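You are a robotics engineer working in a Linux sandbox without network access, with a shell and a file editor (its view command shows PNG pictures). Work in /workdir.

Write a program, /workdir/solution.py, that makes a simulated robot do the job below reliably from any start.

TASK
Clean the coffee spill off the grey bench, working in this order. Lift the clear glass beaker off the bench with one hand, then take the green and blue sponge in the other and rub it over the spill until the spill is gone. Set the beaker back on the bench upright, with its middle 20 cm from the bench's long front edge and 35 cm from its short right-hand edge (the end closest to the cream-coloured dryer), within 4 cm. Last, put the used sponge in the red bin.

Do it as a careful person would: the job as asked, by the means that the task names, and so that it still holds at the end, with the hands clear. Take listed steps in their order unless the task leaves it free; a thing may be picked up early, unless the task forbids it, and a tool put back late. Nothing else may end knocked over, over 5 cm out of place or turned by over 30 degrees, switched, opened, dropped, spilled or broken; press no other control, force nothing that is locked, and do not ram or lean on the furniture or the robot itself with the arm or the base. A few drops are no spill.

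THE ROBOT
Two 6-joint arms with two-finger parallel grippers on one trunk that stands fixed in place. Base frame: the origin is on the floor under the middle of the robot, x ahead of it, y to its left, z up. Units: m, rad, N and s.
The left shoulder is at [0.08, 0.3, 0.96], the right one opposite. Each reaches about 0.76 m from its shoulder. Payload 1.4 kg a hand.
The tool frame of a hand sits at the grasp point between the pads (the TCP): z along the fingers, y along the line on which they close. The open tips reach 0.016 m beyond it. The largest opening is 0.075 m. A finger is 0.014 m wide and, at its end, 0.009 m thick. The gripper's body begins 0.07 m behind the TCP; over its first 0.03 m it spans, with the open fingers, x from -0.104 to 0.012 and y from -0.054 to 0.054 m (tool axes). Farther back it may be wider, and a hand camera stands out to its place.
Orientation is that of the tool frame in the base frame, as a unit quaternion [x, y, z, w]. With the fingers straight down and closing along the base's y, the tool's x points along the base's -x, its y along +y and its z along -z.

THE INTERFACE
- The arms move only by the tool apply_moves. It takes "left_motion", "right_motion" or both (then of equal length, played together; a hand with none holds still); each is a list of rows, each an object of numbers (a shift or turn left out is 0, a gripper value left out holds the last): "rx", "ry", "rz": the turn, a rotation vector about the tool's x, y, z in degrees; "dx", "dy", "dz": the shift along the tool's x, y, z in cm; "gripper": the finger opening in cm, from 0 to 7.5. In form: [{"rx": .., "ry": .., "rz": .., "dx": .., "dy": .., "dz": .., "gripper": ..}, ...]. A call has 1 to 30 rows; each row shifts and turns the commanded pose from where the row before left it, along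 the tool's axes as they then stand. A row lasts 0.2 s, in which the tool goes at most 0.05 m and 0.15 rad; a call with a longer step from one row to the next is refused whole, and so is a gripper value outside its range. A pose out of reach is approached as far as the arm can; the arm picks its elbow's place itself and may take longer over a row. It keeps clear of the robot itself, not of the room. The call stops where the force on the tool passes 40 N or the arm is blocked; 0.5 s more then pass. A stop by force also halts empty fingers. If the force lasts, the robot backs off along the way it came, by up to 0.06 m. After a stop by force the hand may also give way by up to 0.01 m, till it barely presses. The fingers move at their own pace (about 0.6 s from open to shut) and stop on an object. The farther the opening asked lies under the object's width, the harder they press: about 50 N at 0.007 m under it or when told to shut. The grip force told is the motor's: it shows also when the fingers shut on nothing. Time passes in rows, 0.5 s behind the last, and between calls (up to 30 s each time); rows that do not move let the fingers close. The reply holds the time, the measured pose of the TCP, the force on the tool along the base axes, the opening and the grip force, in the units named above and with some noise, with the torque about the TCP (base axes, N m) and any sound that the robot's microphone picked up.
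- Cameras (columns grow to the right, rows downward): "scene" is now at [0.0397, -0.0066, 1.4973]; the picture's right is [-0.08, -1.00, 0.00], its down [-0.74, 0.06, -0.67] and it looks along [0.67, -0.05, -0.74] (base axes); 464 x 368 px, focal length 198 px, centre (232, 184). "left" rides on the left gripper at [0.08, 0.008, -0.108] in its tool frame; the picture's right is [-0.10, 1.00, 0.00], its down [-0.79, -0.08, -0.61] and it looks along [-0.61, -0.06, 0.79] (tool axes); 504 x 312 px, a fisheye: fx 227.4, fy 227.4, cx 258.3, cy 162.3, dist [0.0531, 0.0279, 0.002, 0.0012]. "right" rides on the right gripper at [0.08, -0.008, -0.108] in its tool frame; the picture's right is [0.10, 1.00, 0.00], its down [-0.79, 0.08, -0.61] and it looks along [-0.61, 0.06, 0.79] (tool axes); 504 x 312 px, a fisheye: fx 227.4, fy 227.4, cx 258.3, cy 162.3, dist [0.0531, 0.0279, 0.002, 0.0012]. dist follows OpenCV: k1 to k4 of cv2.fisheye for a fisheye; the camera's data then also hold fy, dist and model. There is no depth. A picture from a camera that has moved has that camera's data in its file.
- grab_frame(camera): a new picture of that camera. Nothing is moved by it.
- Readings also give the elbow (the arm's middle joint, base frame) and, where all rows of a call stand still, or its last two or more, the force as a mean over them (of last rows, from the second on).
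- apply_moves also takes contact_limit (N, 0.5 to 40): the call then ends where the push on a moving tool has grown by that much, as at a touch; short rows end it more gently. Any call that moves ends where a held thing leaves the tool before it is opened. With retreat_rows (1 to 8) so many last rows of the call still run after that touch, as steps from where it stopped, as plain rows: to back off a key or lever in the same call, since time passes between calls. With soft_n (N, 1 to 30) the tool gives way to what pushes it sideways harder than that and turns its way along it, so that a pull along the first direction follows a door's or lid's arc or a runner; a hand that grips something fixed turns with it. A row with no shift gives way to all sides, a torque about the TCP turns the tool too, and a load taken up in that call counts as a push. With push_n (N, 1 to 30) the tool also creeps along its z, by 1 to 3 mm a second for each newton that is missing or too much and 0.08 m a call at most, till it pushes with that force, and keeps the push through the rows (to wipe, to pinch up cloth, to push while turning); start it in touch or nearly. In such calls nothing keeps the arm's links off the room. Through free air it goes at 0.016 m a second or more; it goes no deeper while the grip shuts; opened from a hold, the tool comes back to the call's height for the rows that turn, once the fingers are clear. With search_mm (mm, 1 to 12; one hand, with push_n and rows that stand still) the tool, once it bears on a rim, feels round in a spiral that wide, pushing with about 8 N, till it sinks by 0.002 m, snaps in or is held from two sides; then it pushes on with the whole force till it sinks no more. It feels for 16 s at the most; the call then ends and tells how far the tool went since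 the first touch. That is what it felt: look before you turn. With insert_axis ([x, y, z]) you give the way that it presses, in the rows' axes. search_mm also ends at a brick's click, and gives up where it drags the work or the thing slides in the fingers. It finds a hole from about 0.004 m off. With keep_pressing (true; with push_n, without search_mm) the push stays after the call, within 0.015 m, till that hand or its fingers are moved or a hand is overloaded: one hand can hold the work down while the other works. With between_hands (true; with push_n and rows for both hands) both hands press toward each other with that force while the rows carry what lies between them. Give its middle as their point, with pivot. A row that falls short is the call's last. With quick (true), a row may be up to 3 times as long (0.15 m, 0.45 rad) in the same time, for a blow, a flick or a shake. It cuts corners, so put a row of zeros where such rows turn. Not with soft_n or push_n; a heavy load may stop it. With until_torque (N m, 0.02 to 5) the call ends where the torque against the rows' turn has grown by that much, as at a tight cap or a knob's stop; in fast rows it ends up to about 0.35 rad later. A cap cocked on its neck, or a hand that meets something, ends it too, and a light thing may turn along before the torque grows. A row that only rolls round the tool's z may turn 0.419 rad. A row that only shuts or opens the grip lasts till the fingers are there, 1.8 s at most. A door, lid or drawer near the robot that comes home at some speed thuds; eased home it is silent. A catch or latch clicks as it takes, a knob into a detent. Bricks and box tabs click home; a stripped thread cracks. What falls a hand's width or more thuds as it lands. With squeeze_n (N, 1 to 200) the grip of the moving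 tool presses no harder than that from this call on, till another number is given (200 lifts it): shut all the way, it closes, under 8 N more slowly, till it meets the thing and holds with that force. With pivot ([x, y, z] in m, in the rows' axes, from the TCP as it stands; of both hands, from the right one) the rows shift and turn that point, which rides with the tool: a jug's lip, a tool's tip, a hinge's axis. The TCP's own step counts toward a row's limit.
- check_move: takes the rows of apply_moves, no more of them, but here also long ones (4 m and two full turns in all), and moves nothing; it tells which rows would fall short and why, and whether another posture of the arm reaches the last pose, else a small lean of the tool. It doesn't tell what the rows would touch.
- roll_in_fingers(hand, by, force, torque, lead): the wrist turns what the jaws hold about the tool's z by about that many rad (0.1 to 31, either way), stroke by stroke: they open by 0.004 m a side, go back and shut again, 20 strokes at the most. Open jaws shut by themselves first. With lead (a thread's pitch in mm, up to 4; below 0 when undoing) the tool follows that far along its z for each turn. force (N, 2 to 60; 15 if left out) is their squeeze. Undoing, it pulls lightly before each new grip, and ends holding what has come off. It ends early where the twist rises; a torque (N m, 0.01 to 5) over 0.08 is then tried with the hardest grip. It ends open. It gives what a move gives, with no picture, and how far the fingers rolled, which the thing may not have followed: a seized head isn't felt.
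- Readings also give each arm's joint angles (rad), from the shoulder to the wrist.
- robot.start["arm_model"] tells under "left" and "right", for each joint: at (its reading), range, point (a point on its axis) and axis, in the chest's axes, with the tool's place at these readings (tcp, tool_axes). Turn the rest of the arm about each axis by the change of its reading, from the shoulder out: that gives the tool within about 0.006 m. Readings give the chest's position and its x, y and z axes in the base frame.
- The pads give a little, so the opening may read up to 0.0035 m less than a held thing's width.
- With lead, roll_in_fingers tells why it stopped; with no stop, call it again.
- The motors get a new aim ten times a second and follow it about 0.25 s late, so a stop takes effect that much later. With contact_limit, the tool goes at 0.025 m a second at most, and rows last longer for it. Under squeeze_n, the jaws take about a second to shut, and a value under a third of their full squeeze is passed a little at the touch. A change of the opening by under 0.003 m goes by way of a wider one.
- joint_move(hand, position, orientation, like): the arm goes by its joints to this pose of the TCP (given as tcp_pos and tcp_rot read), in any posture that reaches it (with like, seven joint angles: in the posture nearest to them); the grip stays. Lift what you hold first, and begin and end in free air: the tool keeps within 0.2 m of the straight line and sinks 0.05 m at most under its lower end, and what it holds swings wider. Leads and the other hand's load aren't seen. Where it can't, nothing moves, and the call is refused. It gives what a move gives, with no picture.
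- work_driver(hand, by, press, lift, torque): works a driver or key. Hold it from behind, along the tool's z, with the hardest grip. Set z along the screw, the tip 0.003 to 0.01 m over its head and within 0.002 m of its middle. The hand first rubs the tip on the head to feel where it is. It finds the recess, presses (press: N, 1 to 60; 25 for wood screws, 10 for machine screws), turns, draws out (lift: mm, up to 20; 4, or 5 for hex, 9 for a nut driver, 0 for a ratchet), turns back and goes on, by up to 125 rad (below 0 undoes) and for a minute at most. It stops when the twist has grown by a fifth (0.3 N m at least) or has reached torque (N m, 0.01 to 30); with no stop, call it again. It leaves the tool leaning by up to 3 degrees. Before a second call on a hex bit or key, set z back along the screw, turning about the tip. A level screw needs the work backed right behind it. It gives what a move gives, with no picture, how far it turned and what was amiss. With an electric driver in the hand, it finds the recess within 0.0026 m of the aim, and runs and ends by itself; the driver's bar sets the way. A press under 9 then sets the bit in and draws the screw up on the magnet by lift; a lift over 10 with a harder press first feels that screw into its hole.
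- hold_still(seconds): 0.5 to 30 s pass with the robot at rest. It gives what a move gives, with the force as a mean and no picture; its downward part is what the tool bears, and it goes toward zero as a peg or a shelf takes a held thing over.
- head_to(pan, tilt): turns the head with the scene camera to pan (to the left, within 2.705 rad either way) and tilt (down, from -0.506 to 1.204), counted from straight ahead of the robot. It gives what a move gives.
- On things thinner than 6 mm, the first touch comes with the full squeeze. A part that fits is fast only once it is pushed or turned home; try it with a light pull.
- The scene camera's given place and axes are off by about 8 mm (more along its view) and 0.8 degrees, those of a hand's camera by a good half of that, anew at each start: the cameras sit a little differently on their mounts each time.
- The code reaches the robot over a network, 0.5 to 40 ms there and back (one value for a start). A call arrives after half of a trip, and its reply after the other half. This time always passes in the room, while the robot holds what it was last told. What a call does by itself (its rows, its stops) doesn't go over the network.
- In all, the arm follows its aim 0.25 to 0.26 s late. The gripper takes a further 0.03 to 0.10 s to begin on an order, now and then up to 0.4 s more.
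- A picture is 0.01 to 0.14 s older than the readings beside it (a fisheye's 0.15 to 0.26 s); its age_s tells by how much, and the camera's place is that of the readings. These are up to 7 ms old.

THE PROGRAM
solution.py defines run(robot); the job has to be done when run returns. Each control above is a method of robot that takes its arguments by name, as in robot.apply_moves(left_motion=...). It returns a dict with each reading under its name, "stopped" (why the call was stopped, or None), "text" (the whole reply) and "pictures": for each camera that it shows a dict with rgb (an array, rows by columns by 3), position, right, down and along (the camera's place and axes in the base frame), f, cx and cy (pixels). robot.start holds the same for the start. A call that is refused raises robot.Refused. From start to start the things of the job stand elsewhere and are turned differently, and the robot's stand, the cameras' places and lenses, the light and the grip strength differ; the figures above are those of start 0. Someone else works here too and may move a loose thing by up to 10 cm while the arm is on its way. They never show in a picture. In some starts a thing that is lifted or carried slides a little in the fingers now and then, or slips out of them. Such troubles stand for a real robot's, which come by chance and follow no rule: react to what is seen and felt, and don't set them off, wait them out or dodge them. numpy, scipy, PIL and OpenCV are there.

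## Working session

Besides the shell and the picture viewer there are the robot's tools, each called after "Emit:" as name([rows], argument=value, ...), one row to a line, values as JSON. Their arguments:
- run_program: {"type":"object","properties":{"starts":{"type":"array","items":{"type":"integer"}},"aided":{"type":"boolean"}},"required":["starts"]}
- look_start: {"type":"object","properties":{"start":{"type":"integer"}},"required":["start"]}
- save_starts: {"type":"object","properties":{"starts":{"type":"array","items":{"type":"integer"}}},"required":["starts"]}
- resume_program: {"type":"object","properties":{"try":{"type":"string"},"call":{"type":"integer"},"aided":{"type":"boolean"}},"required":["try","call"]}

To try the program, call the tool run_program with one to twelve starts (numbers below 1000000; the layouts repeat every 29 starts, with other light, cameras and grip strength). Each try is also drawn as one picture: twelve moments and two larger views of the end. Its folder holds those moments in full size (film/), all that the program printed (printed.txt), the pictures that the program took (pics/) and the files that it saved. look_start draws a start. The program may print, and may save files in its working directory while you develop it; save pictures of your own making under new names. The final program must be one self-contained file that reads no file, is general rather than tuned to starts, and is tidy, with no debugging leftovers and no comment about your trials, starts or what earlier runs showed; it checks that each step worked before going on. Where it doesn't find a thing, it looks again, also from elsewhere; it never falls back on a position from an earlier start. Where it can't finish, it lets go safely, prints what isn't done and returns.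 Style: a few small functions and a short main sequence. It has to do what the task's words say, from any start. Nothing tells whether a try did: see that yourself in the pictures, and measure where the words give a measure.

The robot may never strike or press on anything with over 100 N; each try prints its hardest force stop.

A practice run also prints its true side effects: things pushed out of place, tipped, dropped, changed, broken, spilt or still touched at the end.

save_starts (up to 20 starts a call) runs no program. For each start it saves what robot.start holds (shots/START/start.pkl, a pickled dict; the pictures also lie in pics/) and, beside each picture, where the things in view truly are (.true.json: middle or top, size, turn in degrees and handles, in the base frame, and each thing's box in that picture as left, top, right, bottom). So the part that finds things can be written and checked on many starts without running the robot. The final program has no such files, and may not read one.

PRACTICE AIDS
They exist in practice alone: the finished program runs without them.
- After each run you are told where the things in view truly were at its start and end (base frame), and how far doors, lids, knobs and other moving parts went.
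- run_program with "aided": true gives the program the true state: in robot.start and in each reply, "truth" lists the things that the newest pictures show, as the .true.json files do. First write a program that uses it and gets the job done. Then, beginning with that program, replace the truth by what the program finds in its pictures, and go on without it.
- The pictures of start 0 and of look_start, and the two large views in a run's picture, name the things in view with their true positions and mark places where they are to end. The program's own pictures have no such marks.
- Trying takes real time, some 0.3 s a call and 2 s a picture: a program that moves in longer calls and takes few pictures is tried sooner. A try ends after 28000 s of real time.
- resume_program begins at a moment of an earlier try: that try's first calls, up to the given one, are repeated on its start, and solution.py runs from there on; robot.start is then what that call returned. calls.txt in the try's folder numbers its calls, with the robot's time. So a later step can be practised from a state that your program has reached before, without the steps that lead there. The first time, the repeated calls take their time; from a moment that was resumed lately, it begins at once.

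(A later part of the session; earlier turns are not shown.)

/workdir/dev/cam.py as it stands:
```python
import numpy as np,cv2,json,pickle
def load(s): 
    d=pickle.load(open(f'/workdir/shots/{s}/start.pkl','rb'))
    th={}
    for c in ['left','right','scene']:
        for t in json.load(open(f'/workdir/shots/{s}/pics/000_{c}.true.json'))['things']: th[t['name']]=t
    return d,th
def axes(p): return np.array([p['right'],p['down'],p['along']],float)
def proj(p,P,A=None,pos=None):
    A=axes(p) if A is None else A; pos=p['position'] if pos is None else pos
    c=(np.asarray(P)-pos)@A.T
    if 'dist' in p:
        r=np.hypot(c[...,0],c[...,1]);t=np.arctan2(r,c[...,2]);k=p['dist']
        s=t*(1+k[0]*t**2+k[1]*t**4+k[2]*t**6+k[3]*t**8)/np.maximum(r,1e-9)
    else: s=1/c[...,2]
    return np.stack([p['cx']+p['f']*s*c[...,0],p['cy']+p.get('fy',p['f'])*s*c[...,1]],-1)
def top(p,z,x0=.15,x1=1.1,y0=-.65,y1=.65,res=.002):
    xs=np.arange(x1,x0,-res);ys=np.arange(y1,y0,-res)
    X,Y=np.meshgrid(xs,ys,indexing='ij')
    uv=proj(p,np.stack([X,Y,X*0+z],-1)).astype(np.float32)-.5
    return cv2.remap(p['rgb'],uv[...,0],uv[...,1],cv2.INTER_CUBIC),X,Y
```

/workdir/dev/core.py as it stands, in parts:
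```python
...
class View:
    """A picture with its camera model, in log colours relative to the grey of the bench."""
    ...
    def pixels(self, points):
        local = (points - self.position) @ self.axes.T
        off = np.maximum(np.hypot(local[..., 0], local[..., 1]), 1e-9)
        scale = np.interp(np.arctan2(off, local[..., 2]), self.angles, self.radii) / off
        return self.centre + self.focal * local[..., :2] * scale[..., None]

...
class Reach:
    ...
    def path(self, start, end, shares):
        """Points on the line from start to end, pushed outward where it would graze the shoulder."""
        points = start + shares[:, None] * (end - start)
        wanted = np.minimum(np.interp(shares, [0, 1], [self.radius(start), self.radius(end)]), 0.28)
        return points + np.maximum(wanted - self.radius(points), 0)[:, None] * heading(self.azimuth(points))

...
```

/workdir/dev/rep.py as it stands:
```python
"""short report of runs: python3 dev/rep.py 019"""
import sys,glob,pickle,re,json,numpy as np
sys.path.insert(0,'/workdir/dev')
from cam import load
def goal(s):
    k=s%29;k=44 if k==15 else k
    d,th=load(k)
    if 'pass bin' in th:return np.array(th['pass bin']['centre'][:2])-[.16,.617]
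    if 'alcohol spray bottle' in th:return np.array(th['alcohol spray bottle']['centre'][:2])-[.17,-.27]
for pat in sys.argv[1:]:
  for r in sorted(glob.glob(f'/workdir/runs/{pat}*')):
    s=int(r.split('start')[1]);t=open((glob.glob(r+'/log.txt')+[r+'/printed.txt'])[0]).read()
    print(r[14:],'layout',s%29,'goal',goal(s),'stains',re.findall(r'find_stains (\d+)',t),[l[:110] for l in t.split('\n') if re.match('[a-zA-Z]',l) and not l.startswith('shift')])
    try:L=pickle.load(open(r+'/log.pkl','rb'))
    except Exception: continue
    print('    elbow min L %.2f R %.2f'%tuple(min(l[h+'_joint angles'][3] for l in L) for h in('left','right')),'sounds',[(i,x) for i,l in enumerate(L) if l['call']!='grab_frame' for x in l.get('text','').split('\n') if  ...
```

View /workdir/v/a.png

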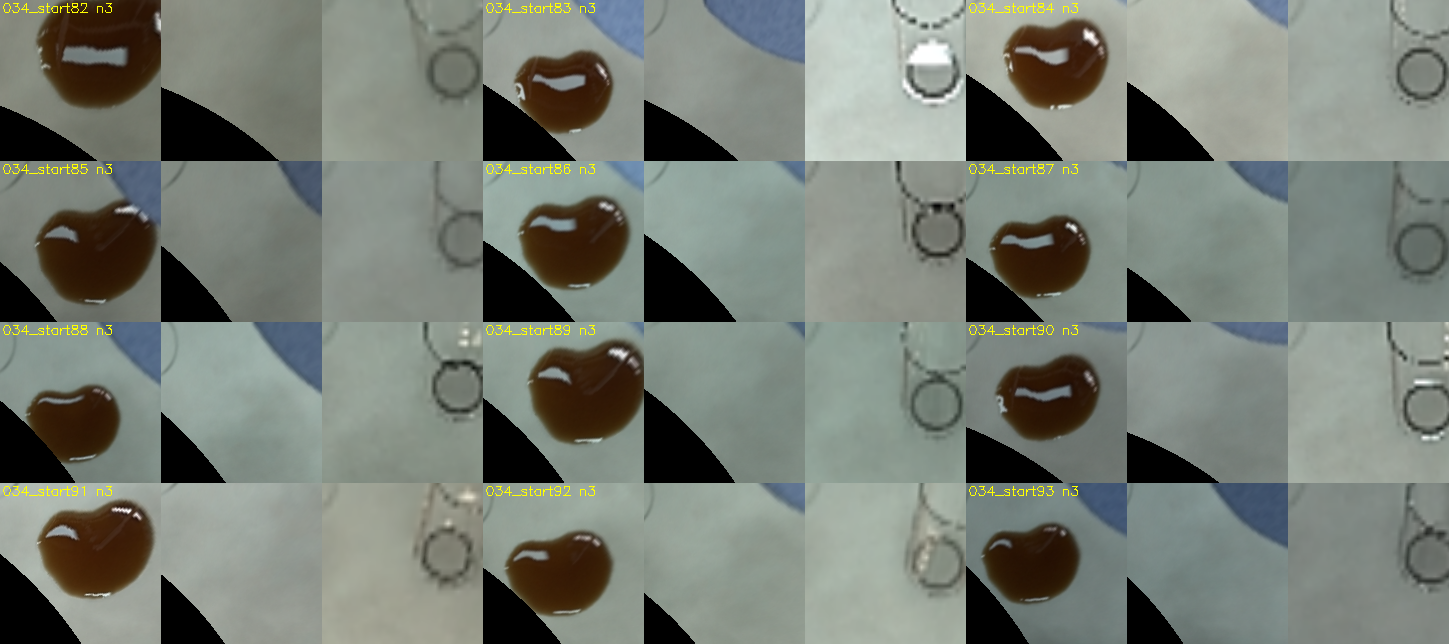

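Emit:
run_program(starts=[1094,2095,3096,4097,5098,6099,7100,8101,9102,10103,11104,12105])

```text
start 1094: the program ran to its end; ended at 207 s after 105 calls; force stops 0; side effects: none; picture: runs/035_start1094/film.png
truly, at the start (base frame, m): lab beaker middle [0.365, -0.351, 0.847], turned 162.0 degrees; sponge middle [0.342, 0.196, 0.816]; reject bin middle [0.656, 0.265, 0.825], turned -168.0 degrees; alcohol spray bottle middle [0.6, -0.32, 0.912], turned 110.0 degrees; antistatic brush middle [0.619, -0.15, 0.817], turned -20.0 degrees; alcohol spray bottle trigger middle [0.61, -0.349, 0.98], turned to -0.0 degrees (shut 0.0, open 20.0); pass bin middle [0.59, 0.565, 0.825], turned -90.0 degrees; dryer power switch middle [0.78, 0.145, 0.956], turned to 0.0 degrees (shut 0.0, open 90.0); dryer drawer middle [0.765, 0.06, 0.849], slid to 0.0 (shut 0.0, open 0.16); dryer start button middle [0.78, -0.025, 0.946], slid to -0.0 (shut 0.0, open 0.004)
truly, at the end (base frame, m): lab beaker middle [0.436, -0.044, 0.847], turned -139.0 degrees; sponge middle [0.653, 0.255, 0.82]; check bench top top [0.65, 0.825, 0.8], turned -90.0 degrees; reject bin middle [0.656, 0.265, 0.825], turned -168.0 degrees; press ram middle [0.585, 0.731, 0.968], slid to -0.0 (shut 0.0, open 0.031); pass bin middle [0.59, 0.565, 0.825], turned -90.0 degrees; press lever middle [0.598, 0.69, 1.078], turned to -0.0 degrees (shut 0.0, open 65.0)
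truly, parts that move: alcohol spray bottle trigger turns from 0 (shut) to 20 (open) degrees: -0 at the start, -0 to -0 on the way, -0 at the end; dryer power switch turns from 0 (shut) to 90 (open) degrees: 0 at the start, 0 to 0 on the way, 0 at the end; dryer drawer slides from 0 (shut) to 160 (open) mm: 0 at the start, 0 to 0 on the way, 0 at the end; dryer start button slides from 0 (shut) to 4 (open) mm: -0 at the start, -0 to -0 on the way, -0 at the end; dryer heat switch turns from 0 (shut) to 90 (open) degrees: 0 at the start, 0 to 0 on the way, 0 at the end; press lever turns from 0 (shut) to 65 (open) degrees: -0 at the start, -0 to -0 on the way, -0 at the end; press ram slides from 0 (shut) to 31 (open) mm: -0 at the start, -0 to -0 on the way, -0 at the end; parts scale tare button slides from 0 (shut) to 2 (open) mm: -0 at the start, -0 to -0 on the way, -0 at the end

start 2095: the program ran to its end; ended at 215 s after 108 calls; force stops 0; side effects: none; picture: runs/035_start2095/film.png
truly, at the start (base frame, m): lab beaker middle [0.443, -0.274, 0.847], turned -7.0 degrees; sponge middle [0.42, 0.192, 0.816]; reject bin middle [0.711, 0.174, 0.825], turned 10.0 degrees; pass bin middle [0.69, 0.465, 0.825], turned -90.0 degrees; alcohol spray bottle middle [0.7, -0.42, 0.912], turned 110.0 degrees; alcohol spray bottle trigger middle [0.71, -0.449, 0.98], turned to -0.0 degrees (shut 0.0, open 20.0); antistatic brush middle [0.628, -0.25, 0.817], turned -20.0 degrees; press ram middle [0.685, 0.631, 0.968], slid to -0.0 (shut 0.0, open 0.031)
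truly, at the end (base frame, m): lab beaker middle [0.527, -0.145, 0.847], turned 12.0 degrees; sponge middle [0.717, 0.168, 0.82]; check bench top top [0.75, 0.725, 0.8], turned -90.0 degrees; reject bin middle [0.711, 0.174, 0.825], turned 10.0 degrees
truly, parts that move: alcohol spray bottle trigger turns from 0 (shut) to 20 (open) degrees: -0 at the start, -0 to -0 on the way, -0 at the end; press ram slides from 0 (shut) to 31 (open) mm: -0 at the start, -0 to -0 on the way, -0 at the end; press lever turns from 0 (shut) to 65 (open) degrees: -0 at the start, -0 to -0 on the way, -0 at the end; dryer drawer slides from 0 (shut) to 160 (open) mm: 0 at the start, 0 to 0 on the way, 0 at the end; dryer heat switch turns from 0 (shut) to 90 (open) degrees: 0 at the start, 0 to 0 on the way, 0 at the end; dryer power switch turns from 0 (shut) to 90 (open) degrees: 0 at the start, 0 to 0 on the way, 0 at the end; dryer start button slides from 0 (shut) to 4 (open) mm: -0 at the start, -0 to -0 on the way, -0 at the end; parts scale tare button slides from 0 (shut) to 2 (open) mm: -0 at the start, -0 to -0 on the way, -0 at the end

start 3096: the program ran to its end; ended at 205 s after 106 calls; force stops 0; side effects: none; picture: runs/035_start3096/film.png
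truly, at the start (base frame, m): lab beaker middle [0.408, -0.322, 0.847], turned 66.0 degrees; sponge middle [0.548, 0.201, 0.816]; reject bin middle [0.686, 0.217, 0.825], turned -27.0 degrees; pass bin middle [0.69, 0.465, 0.825], turned -90.0 degrees; alcohol spray bottle middle [0.7, -0.42, 0.912], turned 110.0 degrees; press ram middle [0.685, 0.631, 0.968], slid to -0.0 (shut 0.0, open 0.031)
truly, at the end (base frame, m): lab beaker middle [0.53, -0.146, 0.847], turned 97.0 degrees; sponge middle [0.685, 0.232, 0.82]; check bench top top [0.75, 0.725, 0.8], turned -90.0 degrees; reject bin middle [0.686, 0.217, 0.825], turned -27.0 degrees
truly, parts that move: press ram slides from 0 (shut) to 31 (open) mm: -0 at the start, -0 to -0 on the way, -0 at the end; press lever turns from 0 (shut) to 65 (open) degrees: -0 at the start, -0 to -0 on the way, -0 at the end; dryer power switch turns from 0 (shut) to 90 (open) degrees: 0 at the start, 0 to 0 on the way, 0 at the end; dryer drawer slides from 0 (shut) to 160 (open) mm: 0 at the start, 0 to 0 on the way, 0 at the end; dryer heat switch turns from 0 (shut) to 90 (open) degrees: 0 at the start, 0 to 0 on the way, 0 at the end; parts scale tare button slides from 0 (shut) to 2 (open) mm: -0 at the start, -0 to -0 on the way, -0 at the end; dryer start button slides from 0 (shut) to 4 (open) mm: -0 at the start, -0 to -0 on the way, -0 at the end

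start 4097: the program ran to its end; ended at 205 s after 104 calls; force stops 0; side effects: none; picture: runs/035_start4097/film.png
truly, at the start (base frame, m): lab beaker middle [0.436, -0.257, 0.847], turned -78.0 degrees; sponge middle [0.434, 0.194, 0.816]; reject bin middle [0.701, 0.276, 0.825], turned 9.0 degrees; antistatic brush middle [0.619, -0.15, 0.817], turned -20.0 degrees; alcohol spray bottle middle [0.7, -0.32, 0.912], turned 110.0 degrees; pass bin middle [0.69, 0.565, 0.825], turned -90.0 degrees; alcohol spray bottle trigger middle [0.71, -0.349, 0.98], turned to -0.0 degrees (shut 0.0, open 20.0)
truly, at the end (base frame, m): lab beaker middle [0.524, -0.046, 0.847], turned -61.0 degrees; sponge middle [0.711, 0.274, 0.82]; check bench top top [0.75, 0.825, 0.8], turned -90.0 degrees; reject bin middle [0.701, 0.276, 0.825], turned 9.0 degrees
truly, parts that move: alcohol spray bottle trigger turns from 0 (shut) to 20 (open) degrees: -0 at the start, -0 to -0 on the way, -0 at the end; dryer drawer slides from 0 (shut) to 160 (open) mm: 0 at the start, 0 to 0 on the way, 0 at the end; dryer heat switch turns from 0 (shut) to 90 (open) degrees: 0 at the start, 0 to 0 on the way, 0 at the end; dryer power switch turns from 0 (shut) to 90 (open) degrees: 0 at the start, 0 to 0 on the way, 0 at the end; parts scale tare button slides from 0 (shut) to 2 (open) mm: -0 at the start, -0 to -0 on the way, -0 at the end; press ram slides from 0 (shut) to 31 (open) mm: -0 at the start, -0 to -0 on the way, -0 at the end; press lever turns from 0 (shut) to 65 (open) degrees: -0 at the start, -0 to -0 on the way, -0 at the end

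start 5098: the program ran to its end; ended at 214 s after 108 calls; force stops 0; side effects: none; picture: runs/035_start5098/film.png
truly, at the start (base frame, m): lab beaker middle [0.484, -0.36, 0.847], turned -178.0 degrees; sponge middle [0.36, 0.155, 0.816]; reject bin middle [0.563, 0.273, 0.825], turned 33.0 degrees; pass bin middle [0.64, 0.515, 0.825], turned -90.0 degrees; alcohol spray bottle middle [0.65, -0.37, 0.912], turned 110.0 degrees; alcohol spray bottle trigger middle [0.66, -0.399, 0.98], turned to -0.0 degrees (shut 0.0, open 20.0); antistatic brush middle [0.567, -0.2, 0.817], turned -20.0 degrees
truly, at the end (base frame, m): lab beaker middle [0.479, -0.084, 0.847], turned -138.0 degrees; sponge middle [0.565, 0.271, 0.82]; check bench top top [0.7, 0.775, 0.8], turned -90.0 degrees; reject bin middle [0.563, 0.273, 0.825], turned 33.0 degrees; press ram middle [0.635, 0.681, 0.968], slid to -0.0 (shut 0.0, open 0.031)
truly, parts that move: alcohol spray bottle trigger turns from 0 (shut) to 20 (open) degrees: -0 at the start, -0 to -0 on the way, -0 at the end; press lever turns from 0 (shut) to 65 (open) degrees: -0 at the start, -0 to -0 on the way, -0 at the end; press ram slides from 0 (shut) to 31 (open) mm: -0 at the start, -0 to -0 on the way, -0 at the end; dryer start button slides from 0 (shut) to 4 (open) mm: -0 at the start, -0 to -0 on the way, -0 at the end; dryer drawer slides from 0 (shut) to 160 (open) mm: 0 at the start, 0 to 0 on the way, 0 at the end; dryer heat switch turns from 0 (shut) to 90 (open) degrees: 0 at the start, 0 to 0 on the way, 0 at the end; dryer power switch turns from 0 (shut) to 90 (open) degrees: 0 at the start, 0 to 0 on the way, 0 at the end; parts scale tare button slides from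 0 (shut) to 2 (open) mm: -0 at the start, -0 to -0 on the way, -0 at the end

start 6099: the program ran to its end; ended at 223 s after 113 calls; force stops 0; side effects: none; picture: runs/035_start6099/film.png
truly, at the start (base frame, m): lab beaker middle [0.561, -0.063, 0.847], turned 1.0 degrees; sponge middle [0.427, 0.358, 0.816]; reject bin middle [0.66, 0.131, 0.825], turned 2.0 degrees; alcohol spray bottle middle [0.65, -0.27, 0.912], turned 110.0 degrees; alcohol spray bottle trigger middle [0.66, -0.299, 0.98], turned to -0.0 degrees (shut 0.0, open 20.0); antistatic brush middle [0.675, -0.1, 0.817], turned -20.0 degrees; pass bin middle [0.64, 0.615, 0.825], turned -90.0 degrees
truly, at the end (base frame, m): lab beaker middle [0.479, 0.005, 0.847], turned 22.0 degrees; sponge middle [0.657, 0.117, 0.82]; check bench top top [0.7, 0.875, 0.8], turned -90.0 degrees; reject bin middle [0.66, 0.131, 0.825], turned 2.0 degrees
truly, parts that move: alcohol spray bottle trigger turns from 0 (shut) to 20 (open) degrees: -0 at the start, -0 to -0 on the way, -0 at the end; dryer power switch turns from 0 (shut) to 90 (open) degrees: 0 at the start, 0 to 0 on the way, 0 at the end; dryer start button slides from 0 (shut) to 4 (open) mm: -0 at the start, -0 to -0 on the way, -0 at the end; dryer heat switch turns from 0 (shut) to 90 (open) degrees: 0 at the start, 0 to 0 on the way, 0 at the end; dryer drawer slides from 0 (shut) to 160 (open) mm: 0 at the start, 0 to 0 on the way, 0 at the end; parts scale tare button slides from 0 (shut) to 2 (open) mm: -0 at the start, -0 to -0 on the way, -0 at the end; press ram slides from 0 (shut) to 31 (open) mm: -0 at the start, -0 to -0 on the way, -0 at the end; press lever turns from 0 (shut) to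 65 (open) degrees: -0 at the start, -0 to -0 on the way, -0 at the end

start 7100: the program ran to its end; ended at 206 s after 103 calls; force stops 0; side effects: none; picture: runs/035_start7100/film.png
truly, at the start (base frame, m): lab beaker middle [0.399, -0.23, 0.847], turned 80.0 degrees; sponge middle [0.408, 0.248, 0.816]; reject bin middle [0.616, 0.283, 0.825], turned -125.0 degrees; antistatic brush middle [0.541, -0.05, 0.817], turned -20.0 degrees; alcohol spray bottle middle [0.7, -0.22, 0.912], turned 110.0 degrees; alcohol spray bottle trigger middle [0.71, -0.249, 0.98], turned to -0.0 degrees (shut 0.0, open 20.0)
truly, at the end (base frame, m): lab beaker middle [0.523, 0.053, 0.847], turned 118.0 degrees; sponge middle [0.616, 0.278, 0.82]; check bench top top [0.75, 0.925, 0.8], turned -90.0 degrees; reject bin middle [0.616, 0.283, 0.825], turned -125.0 degrees
truly, parts that move: alcohol spray bottle trigger turns from 0 (shut) to 20 (open) degrees: -0 at the start, -0 to -0 on the way, -0 at the end; dryer drawer slides from 0 (shut) to 160 (open) mm: 0 at the start, 0 to 0 on the way, 0 at the end; dryer heat switch turns from 0 (shut) to 90 (open) degrees: 0 at the start, 0 to 0 on the way, 0 at the end; dryer start button slides from 0 (shut) to 4 (open) mm: -0 at the start, -0 to -0 on the way, -0 at the end; dryer power switch turns from 0 (shut) to 90 (open) degrees: 0 at the start, 0 to 0 on the way, 0 at the end; parts scale tare button slides from 0 (shut) to 2 (open) mm: -0 at the start, -0 to -0 on the way, -0 at the end

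start 8101: the program ran to its end; ended at 214 s after 107 calls; force stops 0; side effects: none; picture: runs/035_start8101/film.png
truly, at the start (base frame, m): lab beaker middle [0.42, -0.273, 0.847], turned 131.0 degrees; sponge middle [0.568, 0.217, 0.816]; reject bin middle [0.731, 0.131, 0.825], turned 81.0 degrees; pass bin middle [0.74, 0.515, 0.825], turned -90.0 degrees
truly, at the end (base frame, m): lab beaker middle [0.587, -0.096, 0.847], turned 173.0 degrees; sponge middle [0.745, 0.129, 0.82]; reject bin middle [0.731, 0.131, 0.825], turned 81.0 degrees
truly, parts that move: alcohol spray bottle trigger turns from 0 (shut) to 20 (open) degrees: -0 at the start, -0 to -0 on the way, -0 at the end; dryer power switch turns from 0 (shut) to 90 (open) degrees: 0 at the start, 0 to 0 on the way, 0 at the end; dryer drawer slides from 0 (shut) to 160 (open) mm: 0 at the start, 0 to 0 on the way, 0 at the end; dryer heat switch turns from 0 (shut) to 90 (open) degrees: 0 at the start, 0 to 0 on the way, 0 at the end; dryer start button slides from 0 (shut) to 4 (open) mm: -0 at the start, -0 to -0 on the way, -0 at the end; press ram slides from 0 (shut) to 31 (open) mm: -0 at the start, -0 to -0 on the way, -0 at the end; press lever turns from 0 (shut) to 65 (open) degrees: -0 at the start, -0 to -0 on the way, -0 at the end; parts scale tare button slides from 0 (shut) to 2 (open) mm: -0 at the start, -0 to -0 on the way, -0 at the end

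start 9102: the program ran to its end; ended at 268 s after 138 calls; force stops 0; side effects: none; picture: runs/035_start9102/film.png
truly, at the start (base frame, m): lab beaker middle [0.42, -0.224, 0.847], turned 124.0 degrees; sponge middle [0.427, 0.235, 0.816]; reject bin middle [0.596, 0.292, 0.825], turned 84.0 degrees; antistatic brush middle [0.629, -0.1, 0.817], turned -20.0 degrees; alcohol spray bottle middle [0.75, -0.27, 0.912], turned 110.0 degrees
truly, at the end (base frame, m): lab beaker middle [0.581, 0.004, 0.847], turned -169.0 degrees; sponge middle [0.596, 0.295, 0.82]; reject bin middle [0.596, 0.292, 0.825], turned 83.0 degrees
truly, parts that move: alcohol spray bottle trigger turns from 0 (shut) to 20 (open) degrees: -0 at the start, -0 to -0 on the way, -0 at the end; dryer drawer slides from 0 (shut) to 160 (open) mm: 0 at the start, 0 to 0 on the way, 0 at the end; dryer heat switch turns from 0 (shut) to 90 (open) degrees: 0 at the start, 0 to 0 on the way, 0 at the end; dryer start button slides from 0 (shut) to 4 (open) mm: -0 at the start, -0 to -0 on the way, -0 at the end; dryer power switch turns from 0 (shut) to 90 (open) degrees: 0 at the start, 0 to 0 on the way, 0 at the end; parts scale tare button slides from 0 (shut) to 2 (open) mm: -0 at the start, -0 to -0 on the way, -0 at the end; press ram slides from 0 (shut) to 31 (open) mm: -0 at the start, -0 to -0 on the way, -0 at the end; press lever turns from 0 (shut) to 65 (open) degrees: -0 at the start, -0 to -0 on the way, -0 at the end
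set_beaker: the beaker stands off its mark

start 10103: the program ran to its end; ended at 212 s after 110 calls; force stops 0; side effects: none; picture: runs/035_start10103/film.png
truly, at the start (base frame, m): lab beaker middle [0.409, -0.286, 0.847], turned -83.0 degrees; sponge middle [0.456, 0.018, 0.816]; reject bin middle [0.782, 0.219, 0.825], turned -13.0 degrees; pass bin middle [0.74, 0.515, 0.825], turned -90.0 degrees
truly, at the end (base frame, m): lab beaker middle [0.576, -0.088, 0.847], turned -52.0 degrees; sponge middle [0.8, 0.23, 0.838]; check bench top top [0.8, 0.775, 0.8], turned -90.0 degrees; reject bin middle [0.782, 0.219, 0.825], turned -13.0 degrees
truly, parts that move: alcohol spray bottle trigger turns from 0 (shut) to 20 (open) degrees: -0 at the start, -0 to -0 on the way, -0 at the end; dryer drawer slides from 0 (shut) to 160 (open) mm: 0 at the start, 0 to 0 on the way, 0 at the end; dryer heat switch turns from 0 (shut) to 90 (open) degrees: 0 at the start, 0 to 0 on the way, 0 at the end; dryer power switch turns from 0 (shut) to 90 (open) degrees: 0 at the start, 0 to 0 on the way, 0 at the end; press ram slides from 0 (shut) to 31 (open) mm: -0 at the start, -0 to -0 on the way, -0 at the end; press lever turns from 0 (shut) to 65 (open) degrees: -0 at the start, -0 to -0 on the way, -0 at the end; parts scale tare button slides from 0 (shut) to 2 (open) mm: -0 at the start, -0 to -0 on the way, -0 at the end

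start 11104: the program ran to its end; ended at 208 s after 105 calls; force stops 0; side effects: none; picture: runs/035_start11104/film.png
truly, at the start (base frame, m): lab beaker middle [0.398, -0.273, 0.847], turned 126.0 degrees; sponge middle [0.489, 0.244, 0.816]; reject bin middle [0.745, 0.267, 0.825], turned 49.0 degrees; alcohol spray bottle middle [0.7, -0.32, 0.912], turned 110.0 degrees; pass bin middle [0.69, 0.565, 0.825], turned -90.0 degrees; alcohol spray bottle trigger middle [0.71, -0.349, 0.98], turned to -0.0 degrees (shut 0.0, open 20.0)
truly, at the end (base frame, m): lab beaker middle [0.539, -0.047, 0.847], turned 151.0 degrees; sponge middle [0.762, 0.258, 0.82]; reject bin middle [0.745, 0.267, 0.825], turned 49.0 degrees
truly, parts that move: alcohol spray bottle trigger turns from 0 (shut) to 20 (open) degrees: -0 at the start, -0 to -0 on the way, -0 at the end; dryer power switch turns from 0 (shut) to 90 (open) degrees: 0 at the start, 0 to 0 on the way, 0 at the end; dryer drawer slides from 0 (shut) to 160 (open) mm: 0 at the start, 0 to 0 on the way, 0 at the end; dryer heat switch turns from 0 (shut) to 90 (open) degrees: 0 at the start, 0 to 0 on the way, 0 at the end; press ram slides from 0 (shut) to 31 (open) mm: -0 at the start, -0 to -0 on the way, -0 at the end; press lever turns from 0 (shut) to 65 (open) degrees: -0 at the start, -0 to -0 on the way, -0 at the end; parts scale tare button slides from 0 (shut) to 2 (open) mm: -0 at the start, -0 to -0 on the way, -0 at the end

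start 12105: the program ran to its end; ended at 234 s after 121 calls; force stops 0; side effects: none; picture: runs/035_start12105/film.png
truly, at the start (base frame, m): lab beaker middle [0.409, -0.236, 0.847], turned -175.0 degrees; sponge middle [0.489, 0.086, 0.816]; reject bin middle [0.758, 0.191, 0.825], turned 17.0 degrees; antistatic brush middle [0.684, -0.2, 0.817], turned -20.0 degrees; pass bin middle [0.74, 0.515, 0.825], turned -90.0 degrees; alcohol spray bottle middle [0.75, -0.37, 0.912], turned 110.0 degrees
truly, at the end (base frame, m): lab beaker middle [0.574, -0.087, 0.847], turned -137.0 degrees; sponge middle [0.741, 0.199, 0.836]; check bench top top [0.8, 0.775, 0.8], turned -90.0 degrees; reject bin middle [0.759, 0.19, 0.825], turned 17.0 degrees
truly, parts that move: alcohol spray bottle trigger turns from 0 (shut) to 20 (open) degrees: -0 at the start, -0 to -0 on the way, -0 at the end; dryer drawer slides from 0 (shut) to 160 (open) mm: 0 at the start, 0 to 0 on the way, 0 at the end; dryer heat switch turns from 0 (shut) to 90 (open) degrees: 0 at the start, 0 to 0 on the way, 0 at the end; dryer start button slides from 0 (shut) to 4 (open) mm: -0 at the start, -0 to -0 on the way, -0 at the end; dryer power switch turns from 0 (shut) to 90 (open) degrees: 0 at the start, 0 to 0 on the way, 0 at the end; press ram slides from 0 (shut) to 31 (open) mm: -0 at the start, -0 to -0 on the way, -0 at the end; press lever turns from 0 (shut) to 65 (open) degrees: -0 at the start, -0 to -0 on the way, -0 at the end; parts scale tare button slides from 0 (shut) to 2 (open) mm: -0 at the start, -0 to -0 on the way, -0 at the end
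wipe: the beaker has been moved
```

```bash
cd /workdir; python3 dev/rep.py 035; OMP_NUM_THREADS=1 python3 dev/res2.py 035 && echo ok; python3 - <<'E'
import glob,sys,json
sys.path.insert(0,'/workdir/dev')
from core import *
from PIL import Image
def pic(p):
    d=json.load(open(p[:-3]+'json'));d['rgb']=np.array(Image.open(p).convert('RGB'));return d
I=[]
for r,c in (('035_start10103',(0.782,0.219,.83)),('035_start12105',(0.759,0.19,.83))):
    d=pic(sorted(glob.glob(f'runs/{r}/pics/*_scene.png'))[-1]);u,v=View(d).pixels(np.array(c)).astype(int)
    a=cv2.resize(d['rgb'][v-26:v+26,u-32:u+32],None,fx=6,fy=6,interpolation=cv2.INTER_CUBIC)
    b=pic(sorted(glob.glob(f'runs/{r}/pics/*_left.png'))[-1])['rgb']
    I.append(np.hstack([b,a]))
cv2.imwrite('v/b.png',np.vstack(I)[...,::-1])
E
```

```text
035_start10103 layout 11 goal [ 0.58  -0.102] stains [] []
035_start1094 layout 21 goal [ 0.43  -0.052] stains [] []
035_start11104 layout 26 goal [ 0.53  -0.052] stains [] []
035_start12105 layout 12 goal [ 0.58  -0.102] stains [] ['wipe: the beaker has been moved']
035_start2095 layout 7 goal [ 0.53  -0.152] stains [] []
035_start3096 layout 22 goal [ 0.53  -0.152] stains [] []
035_start4097 layout 8 goal [ 0.53  -0.052] stains [] []
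035_start5098 layout 23 goal [ 0.48  -0.102] stains [] []
035_start6099 layout 9 goal [ 0.48  -0.002] stains [] []
035_start7100 layout 24 goal [0.53 0.05] stains [] []
035_start8101 layout 10 goal [ 0.58  -0.102] stains [] []
035_start9102 layout 25 goal [0.58 0.  ] stains [] ['set_beaker: the beaker stands off its mark']
ok
```

View /workdir/v/a.png

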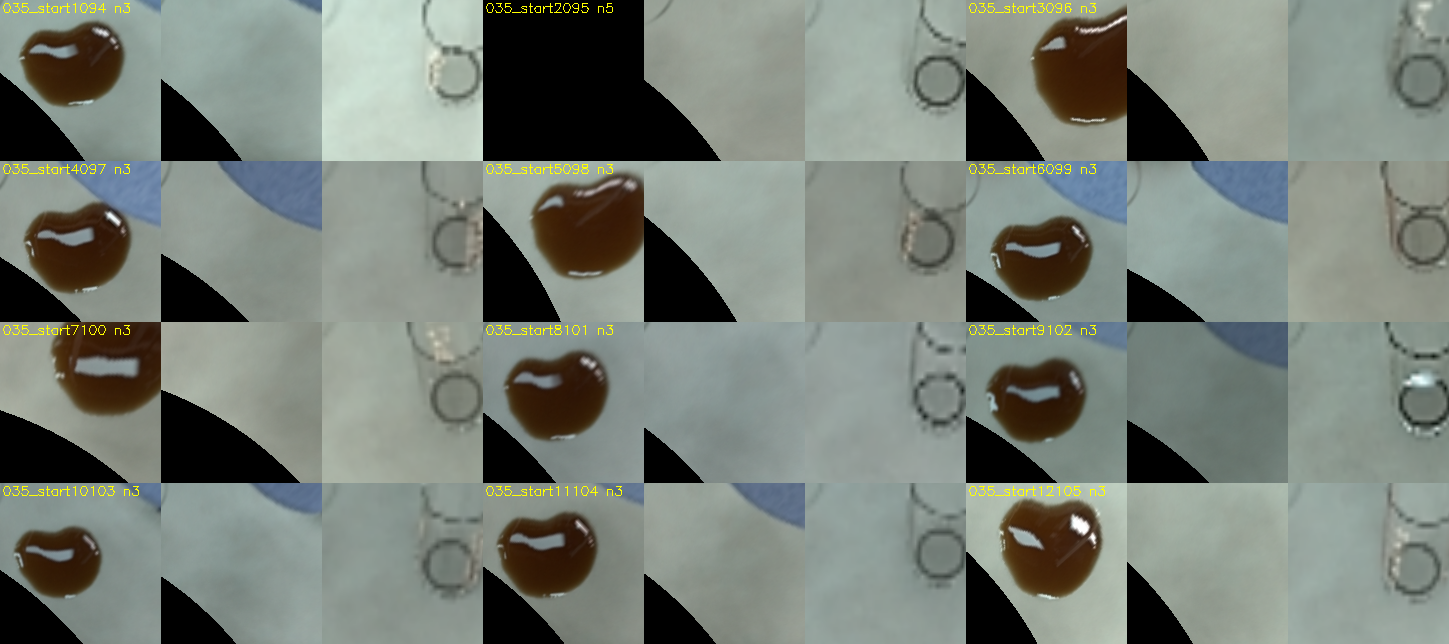

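View /workdir/v/b.png

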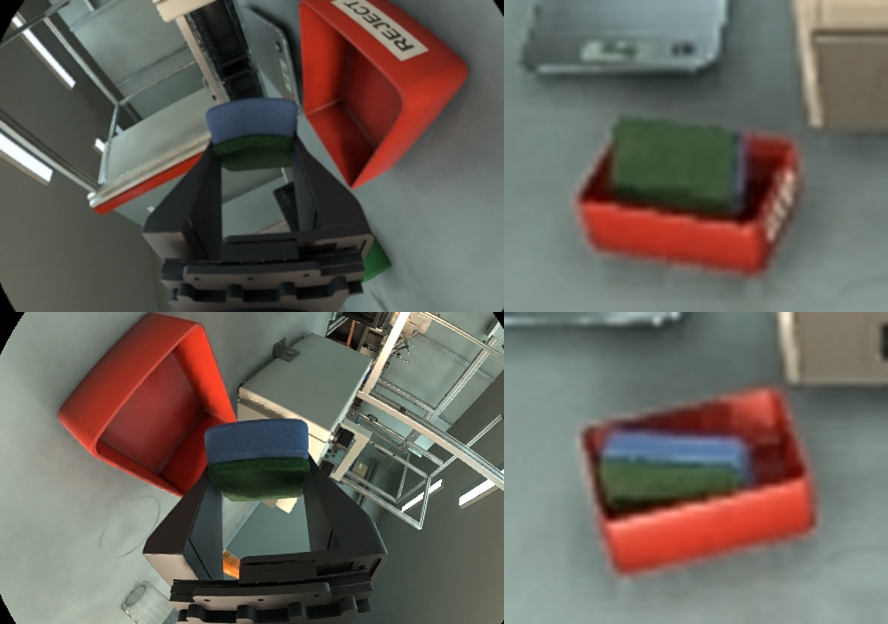

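Emit:
run_program(starts=[14513,14514,14515,14516,14517,14518,14519,14520,20303,20311,20317,20325])

```text
start 14513: the program ran to its end; ended at 235 s after 122 calls; force stops 0; side effects: none; picture: runs/036_start14513/film.png
truly, at the start (base frame, m): lab beaker middle [0.451, -0.172, 0.847], turned 112.0 degrees; sponge middle [0.41, 0.319, 0.816]; reject bin middle [0.69, 0.239, 0.825], turned -43.0 degrees; alcohol spray bottle middle [0.65, -0.27, 0.912], turned 110.0 degrees; antistatic brush middle [0.581, -0.1, 0.817], turned -20.0 degrees; alcohol spray bottle trigger middle [0.66, -0.299, 0.98], turned to -0.0 degrees (shut 0.0, open 20.0); pass bin middle [0.64, 0.615, 0.825], turned -90.0 degrees
truly, at the end (base frame, m): lab beaker middle [0.479, 0.018, 0.847], turned 122.0 degrees; sponge middle [0.698, 0.25, 0.82]; check bench top top [0.7, 0.875, 0.8], turned -90.0 degrees; reject bin middle [0.69, 0.239, 0.825], turned -43.0 degrees
truly, parts that move: alcohol spray bottle trigger turns from 0 (shut) to 20 (open) degrees: -0 at the start, -0 to -0 on the way, -0 at the end; dryer power switch turns from 0 (shut) to 90 (open) degrees: 0 at the start, 0 to 0 on the way, 0 at the end; dryer start button slides from 0 (shut) to 4 (open) mm: -0 at the start, -0 to -0 on the way, -0 at the end; dryer drawer slides from 0 (shut) to 160 (open) mm: 0 at the start, 0 to 0 on the way, 0 at the end; dryer heat switch turns from 0 (shut) to 90 (open) degrees: 0 at the start, 0 to 0 on the way, 0 at the end; parts scale tare button slides from 0 (shut) to 2 (open) mm: -0 at the start, -0 to -0 on the way, -0 at the end; press ram slides from 0 (shut) to 31 (open) mm: -0 at the start, -0 to -0 on the way, -0 at the end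; press lever turns from 0 (shut) to 65 (open) degrees: -0 at the start, -0 to -0 on the way, -0 at the end
wipe: the beaker has been moved

start 14514: the program ran to its end; ended at 233 s after 119 calls; force stops 0; side effects: none; picture: runs/036_start14514/film.png
truly, at the start (base frame, m): lab beaker middle [0.437, -0.18, 0.847], turned 67.0 degrees; sponge middle [0.465, 0.173, 0.816]; reject bin middle [0.634, 0.26, 0.825], turned -16.0 degrees; alcohol spray bottle middle [0.65, -0.32, 0.912], turned 110.0 degrees; antistatic brush middle [0.676, -0.15, 0.817], turned -20.0 degrees; pass bin middle [0.64, 0.565, 0.825], turned -90.0 degrees
truly, at the end (base frame, m): lab beaker middle [0.475, -0.04, 0.847], turned 74.0 degrees; sponge middle [0.644, 0.259, 0.82]; check bench top top [0.7, 0.825, 0.8], turned -90.0 degrees; reject bin middle [0.634, 0.26, 0.825], turned -16.0 degrees
truly, parts that move: dryer start button slides from 0 (shut) to 4 (open) mm: -0 at the start, -0 to -0 on the way, -0 at the end; dryer drawer slides from 0 (shut) to 160 (open) mm: 0 at the start, 0 to 0 on the way, 0 at the end; dryer heat switch turns from 0 (shut) to 90 (open) degrees: 0 at the start, 0 to 0 on the way, 0 at the end; alcohol spray bottle trigger turns from 0 (shut) to 20 (open) degrees: -0 at the start, -0 to -0 on the way, -0 at the end; dryer power switch turns from 0 (shut) to 90 (open) degrees: 0 at the start, 0 to 0 on the way, 0 at the end; parts scale tare button slides from 0 (shut) to 2 (open) mm: -0 at the start, -0 to -0 on the way, -0 at the end; press ram slides from 0 (shut) to 31 (open) mm: -0 at the start, -0 to -0 on the way, -0 at the end; press lever turns from 0 (shut) to 65 (open) degrees: -0 at the start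, -0 to -0 on the way, -0 at the end
wipe: the beaker has been moved

start 14515: the simulator could not run this start; take another

start 14516: the program ran to its end; ended at 216 s after 108 calls; force stops 0; side effects: none; picture: runs/036_start14516/film.png
truly, at the start (base frame, m): lab beaker middle [0.434, -0.287, 0.847], turned 170.0 degrees; sponge middle [0.446, 0.118, 0.816]; reject bin middle [0.627, 0.139, 0.825], turned 83.0 degrees; pass bin middle [0.74, 0.415, 0.825], turned -90.0 degrees; press ram middle [0.735, 0.581, 0.968], slid to -0.0 (shut 0.0, open 0.031); antistatic brush middle [0.654, -0.3, 0.817], turned -20.0 degrees
truly, at the end (base frame, m): lab beaker middle [0.582, -0.192, 0.847], turned -177.0 degrees; sponge middle [0.626, 0.145, 0.82]; reject bin middle [0.627, 0.139, 0.825], turned 83.0 degrees
truly, parts that move: press ram slides from 0 (shut) to 31 (open) mm: -0 at the start, -0 to -0 on the way, -0 at the end; press lever turns from 0 (shut) to 65 (open) degrees: -0 at the start, -0 to -0 on the way, -0 at the end; alcohol spray bottle trigger turns from 0 (shut) to 20 (open) degrees: -0 at the start, -0 to -0 on the way, -0 at the end; dryer drawer slides from 0 (shut) to 160 (open) mm: 0 at the start, 0 to 0 on the way, 0 at the end; dryer heat switch turns from 0 (shut) to 90 (open) degrees: 0 at the start, 0 to 0 on the way, 0 at the end; dryer power switch turns from 0 (shut) to 90 (open) degrees: 0 at the start, 0 to 0 on the way, 0 at the end; dryer start button slides from 0 (shut) to 4 (open) mm: -0 at the start, -0 to -0 on the way, -0 at the end

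start 14517: the program ran to its end; ended at 211 s after 102 calls; force stops 0; side effects: none; picture: runs/036_start14517/film.png
truly, at the start (base frame, m): lab beaker middle [0.542, -0.227, 0.847], turned -64.0 degrees; sponge middle [0.438, 0.287, 0.816]; check bench top top [0.8, 0.875, 0.8], turned -90.0 degrees; reject bin middle [0.795, 0.255, 0.825], turned 167.0 degrees; antistatic brush middle [0.649, -0.1, 0.817], turned -20.0 degrees; alcohol spray bottle middle [0.75, -0.27, 0.912], turned 110.0 degrees; alcohol spray bottle trigger middle [0.76, -0.299, 0.98], turned to -0.0 degrees (shut 0.0, open 20.0)
truly, at the end (base frame, m): lab beaker middle [0.576, 0.012, 0.847], turned -13.0 degrees; sponge middle [0.787, 0.252, 0.836]; reject bin middle [0.796, 0.255, 0.825], turned 167.0 degrees
truly, parts that move: alcohol spray bottle trigger turns from 0 (shut) to 20 (open) degrees: -0 at the start, -0 to -0 on the way, -0 at the end; dryer drawer slides from 0 (shut) to 160 (open) mm: 0 at the start, 0 to 0 on the way, 0 at the end; dryer heat switch turns from 0 (shut) to 90 (open) degrees: 0 at the start, 0 to 0 on the way, 0 at the end; dryer power switch turns from 0 (shut) to 90 (open) degrees: 0 at the start, 0 to 0 on the way, 0 at the end; press ram slides from 0 (shut) to 31 (open) mm: -0 at the start, -0 to -0 on the way, -0 at the end; press lever turns from 0 (shut) to 65 (open) degrees: -0 at the start, -0 to -0 on the way, -0 at the end; dryer start button slides from 0 (shut) to 4 (open) mm: -0 at the start, -0 to -0 on the way, -0 at the end; parts scale tare button slides from 0 (shut) to 2 (open) mm: -0 at the start, -0 to -0 on the way, -0 at the end

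start 14518: the program ran to its end; ended at 215 s after 107 calls; force stops 0; side effects: none; picture: runs/036_start14518/film.png
truly, at the start (base frame, m): lab beaker middle [0.555, -0.347, 0.847], turned 156.0 degrees; sponge middle [0.513, 0.268, 0.816]; reject bin middle [0.693, 0.096, 0.825], turned 88.0 degrees; pass bin middle [0.74, 0.515, 0.825], turned -90.0 degrees
truly, at the end (base frame, m): lab beaker middle [0.579, -0.095, 0.847], turned -173.0 degrees; sponge middle [0.71, 0.094, 0.82]; reject bin middle [0.692, 0.096, 0.825], turned 88.0 degrees
truly, parts that move: alcohol spray bottle trigger turns from 0 (shut) to 20 (open) degrees: -0 at the start, -0 to -0 on the way, -0 at the end; dryer drawer slides from 0 (shut) to 160 (open) mm: 0 at the start, 0 to 0 on the way, 0 at the end; dryer heat switch turns from 0 (shut) to 90 (open) degrees: 0 at the start, 0 to 0 on the way, 0 at the end; dryer power switch turns from 0 (shut) to 90 (open) degrees: 0 at the start, 0 to 0 on the way, 0 at the end; parts scale tare button slides from 0 (shut) to 2 (open) mm: -0 at the start, -0 to -0 on the way, -0 at the end; press ram slides from 0 (shut) to 31 (open) mm: -0 at the start, -0 to -0 on the way, -0 at the end; press lever turns from 0 (shut) to 65 (open) degrees: -0 at the start, -0 to -0 on the way, -0 at the end

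start 14519: the program ran to its end; ended at 219 s after 109 calls; force stops 0; side effects: none; picture: runs/036_start14519/film.png
truly, at the start (base frame, m): lab beaker middle [0.636, -0.272, 0.847], turned -70.0 degrees; sponge middle [0.421, 0.207, 0.816]; reject bin middle [0.677, 0.278, 0.825], turned -172.0 degrees; alcohol spray bottle middle [0.75, -0.37, 0.912], turned 110.0 degrees; antistatic brush middle [0.72, -0.159, 0.817], turned -20.0 degrees; alcohol spray bottle trigger middle [0.76, -0.399, 0.98], turned to -0.0 degrees (shut 0.0, open 20.0); pass bin middle [0.74, 0.515, 0.825], turned -90.0 degrees
truly, at the end (base frame, m): lab beaker middle [0.574, -0.098, 0.847], turned -60.0 degrees; sponge middle [0.677, 0.274, 0.82]; reject bin middle [0.677, 0.278, 0.825], turned -172.0 degrees
truly, parts that move: alcohol spray bottle trigger turns from 0 (shut) to 20 (open) degrees: -0 at the start, -0 to -0 on the way, -0 at the end; dryer start button slides from 0 (shut) to 4 (open) mm: -0 at the start, -0 to -0 on the way, -0 at the end; dryer drawer slides from 0 (shut) to 160 (open) mm: 0 at the start, 0 to 0 on the way, 0 at the end; dryer heat switch turns from 0 (shut) to 90 (open) degrees: 0 at the start, 0 to 0 on the way, 0 at the end; dryer power switch turns from 0 (shut) to 90 (open) degrees: 0 at the start, 0 to 0 on the way, 0 at the end; press ram slides from 0 (shut) to 31 (open) mm: -0 at the start, -0 to -0 on the way, -0 at the end; press lever turns from 0 (shut) to 65 (open) degrees: -0 at the start, -0 to -0 on the way, -0 at the end; parts scale tare button slides from 0 (shut) to 2 (open) mm: -0 at the start, -0 to -0 on the way, -0 at the end

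start 14520: the program ran to its end; ended at 285 s after 145 calls; force stops 0; side effects: none; picture: runs/036_start14520/film.png
truly, at the start (base frame, m): lab beaker middle [0.475, -0.266, 0.847], turned 65.0 degrees; sponge middle [0.441, 0.196, 0.816]; reject bin middle [0.678, 0.25, 0.825], turned 3.0 degrees; pass bin middle [0.74, 0.515, 0.825], turned -90.0 degrees; antistatic brush middle [0.624, -0.2, 0.817], turned -20.0 degrees; alcohol spray bottle middle [0.75, -0.37, 0.912], turned 110.0 degrees
truly, at the end (base frame, m): lab beaker middle [0.582, -0.099, 0.847], turned 103.0 degrees; sponge middle [0.691, 0.244, 0.82]; reject bin middle [0.678, 0.25, 0.825], turned 3.0 degrees
truly, parts that move: alcohol spray bottle trigger turns from 0 (shut) to 20 (open) degrees: -0 at the start, -0 to -0 on the way, -0 at the end; dryer drawer slides from 0 (shut) to 160 (open) mm: 0 at the start, 0 to 0 on the way, 0 at the end; dryer start button slides from 0 (shut) to 4 (open) mm: -0 at the start, -0 to -0 on the way, -0 at the end; dryer heat switch turns from 0 (shut) to 90 (open) degrees: 0 at the start, 0 to 0 on the way, 0 at the end; dryer power switch turns from 0 (shut) to 90 (open) degrees: 0 at the start, 0 to 0 on the way, 0 at the end; parts scale tare button slides from 0 (shut) to 2 (open) mm: -0 at the start, -0 to -0 on the way, -0 at the end; press ram slides from 0 (shut) to 31 (open) mm: -0 at the start, -0 to -0 on the way, -0 at the end; press lever turns from 0 (shut) to 65 (open) degrees: -0 at the start, -0 to -0 on the way, -0 at the end
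set_beaker: the beaker stands off its mark

start 20303: the program ran to its end; ended at 211 s after 106 calls; force stops 0; side effects: none; picture: runs/036_start20303/film.png
truly, at the start (base frame, m): lab beaker middle [0.482, -0.3, 0.847], turned -14.0 degrees; sponge middle [0.446, 0.205, 0.816]; reject bin middle [0.65, 0.299, 0.825], turned -89.0 degrees
truly, at the end (base frame, m): lab beaker middle [0.579, -0.004, 0.847], turned 28.0 degrees; sponge middle [0.645, 0.295, 0.82]; reject bin middle [0.65, 0.299, 0.825], turned -89.0 degrees
truly, parts that move: alcohol spray bottle trigger turns from 0 (shut) to 20 (open) degrees: -0 at the start, -0 to -0 on the way, -0 at the end; dryer drawer slides from 0 (shut) to 160 (open) mm: 0 at the start, 0 to 0 on the way, 0 at the end; dryer heat switch turns from 0 (shut) to 90 (open) degrees: 0 at the start, 0 to 0 on the way, 0 at the end; dryer power switch turns from 0 (shut) to 90 (open) degrees: 0 at the start, 0 to 0 on the way, 0 at the end; parts scale tare button slides from 0 (shut) to 2 (open) mm: -0 at the start, -0 to -0 on the way, -0 at the end; press ram slides from 0 (shut) to 31 (open) mm: -0 at the start, -0 to -0 on the way, -0 at the end; press lever turns from 0 (shut) to 65 (open) degrees: -0 at the start, -0 to -0 on the way, -0 at the end; dryer start button slides from 0 (shut) to 4 (open) mm: -0 at the start, -0 to -0 on the way, -0 at the end

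start 20311: the program ran to its end; ended at 214 s after 106 calls; force stops 0; side effects: none; picture: runs/036_start20311/film.png
truly, at the start (base frame, m): lab beaker middle [0.409, -0.286, 0.847], turned -83.0 degrees; sponge middle [0.456, 0.018, 0.816]; reject bin middle [0.782, 0.219, 0.825], turned -13.0 degrees; pass bin middle [0.74, 0.515, 0.825], turned -90.0 degrees
truly, at the end (base frame, m): lab beaker middle [0.58, -0.089, 0.847], turned -35.0 degrees; sponge middle [0.766, 0.206, 0.836]; check bench top top [0.8, 0.775, 0.8], turned -90.0 degrees; reject bin middle [0.782, 0.219, 0.825], turned -13.0 degrees
truly, parts that move: alcohol spray bottle trigger turns from 0 (shut) to 20 (open) degrees: -0 at the start, -0 to -0 on the way, -0 at the end; dryer drawer slides from 0 (shut) to 160 (open) mm: 0 at the start, 0 to 0 on the way, 0 at the end; dryer power switch turns from 0 (shut) to 90 (open) degrees: 0 at the start, 0 to 0 on the way, 0 at the end; dryer heat switch turns from 0 (shut) to 90 (open) degrees: 0 at the start, 0 to 0 on the way, 0 at the end; press lever turns from 0 (shut) to 65 (open) degrees: -0 at the start, -0 to -0 on the way, -0 at the end; parts scale tare button slides from 0 (shut) to 2 (open) mm: -0 at the start, -0 to -0 on the way, -0 at the end

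start 20317: the program ran to its end; ended at 218 s after 107 calls; force stops 0; side effects: none; picture: runs/036_start20317/film.png
truly, at the start (base frame, m): lab beaker middle [0.542, -0.227, 0.847], turned -64.0 degrees; sponge middle [0.438, 0.287, 0.816]; check bench top top [0.8, 0.875, 0.8], turned -90.0 degrees; reject bin middle [0.795, 0.255, 0.825], turned 167.0 degrees; antistatic brush middle [0.649, -0.1, 0.817], turned -20.0 degrees; alcohol spray bottle middle [0.75, -0.27, 0.912], turned 110.0 degrees; alcohol spray bottle trigger middle [0.76, -0.299, 0.98], turned to -0.0 degrees (shut 0.0, open 20.0)
truly, at the end (base frame, m): lab beaker middle [0.597, 0.018, 0.847], turned -4.0 degrees; sponge middle [0.782, 0.25, 0.836]; check bench top top [0.8, 0.875, 0.8], turned -90.0 degrees; reject bin middle [0.796, 0.255, 0.825], turned 168.0 degrees
truly, parts that move: alcohol spray bottle trigger turns from 0 (shut) to 20 (open) degrees: -0 at the start, -0 to -0 on the way, -0 at the end; dryer start button slides from 0 (shut) to 4 (open) mm: -0 at the start, -0 to -0 on the way, -0 at the end; dryer drawer slides from 0 (shut) to 160 (open) mm: 0 at the start, 0 to 0 on the way, 0 at the end; dryer heat switch turns from 0 (shut) to 90 (open) degrees: 0 at the start, 0 to 0 on the way, 0 at the end; dryer power switch turns from 0 (shut) to 90 (open) degrees: 0 at the start, 0 to 0 on the way, 0 at the end; press ram slides from 0 (shut) to 31 (open) mm: -0 at the start, -0 to -0 on the way, -0 at the end; press lever turns from 0 (shut) to 65 (open) degrees: -0 at the start, -0 to -0 on the way, -0 at the end; parts scale tare button slides from 0 (shut) to 2 (open) mm: -0 at the start, -0 to -0 on the way, -0 at the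 end

start 20325: the program ran to its end; ended at 207 s after 105 calls; force stops 0; side effects: none; picture: runs/036_start20325/film.png
truly, at the start (base frame, m): lab beaker middle [0.42, -0.224, 0.847], turned 124.0 degrees; sponge middle [0.427, 0.235, 0.816]; reject bin middle [0.596, 0.292, 0.825], turned 84.0 degrees; antistatic brush middle [0.629, -0.1, 0.817], turned -20.0 degrees; alcohol spray bottle middle [0.75, -0.27, 0.912], turned 110.0 degrees
truly, at the end (base frame, m): lab beaker middle [0.593, 0.022, 0.847], turned -177.0 degrees; sponge middle [0.595, 0.292, 0.82]; reject bin middle [0.596, 0.292, 0.825], turned 83.0 degrees
truly, parts that move: alcohol spray bottle trigger turns from 0 (shut) to 20 (open) degrees: -0 at the start, -0 to -0 on the way, -0 at the end; dryer drawer slides from 0 (shut) to 160 (open) mm: 0 at the start, 0 to 0 on the way, 0 at the end; dryer heat switch turns from 0 (shut) to 90 (open) degrees: 0 at the start, 0 to 0 on the way, 0 at the end; dryer power switch turns from 0 (shut) to 90 (open) degrees: 0 at the start, 0 to 0 on the way, 0 at the end; parts scale tare button slides from 0 (shut) to 2 (open) mm: -0 at the start, -0 to -0 on the way, -0 at the end; press ram slides from 0 (shut) to 31 (open) mm: -0 at the start, -0 to -0 on the way, -0 at the end; press lever turns from 0 (shut) to 65 (open) degrees: -0 at the start, -0 to -0 on the way, -0 at the end
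```

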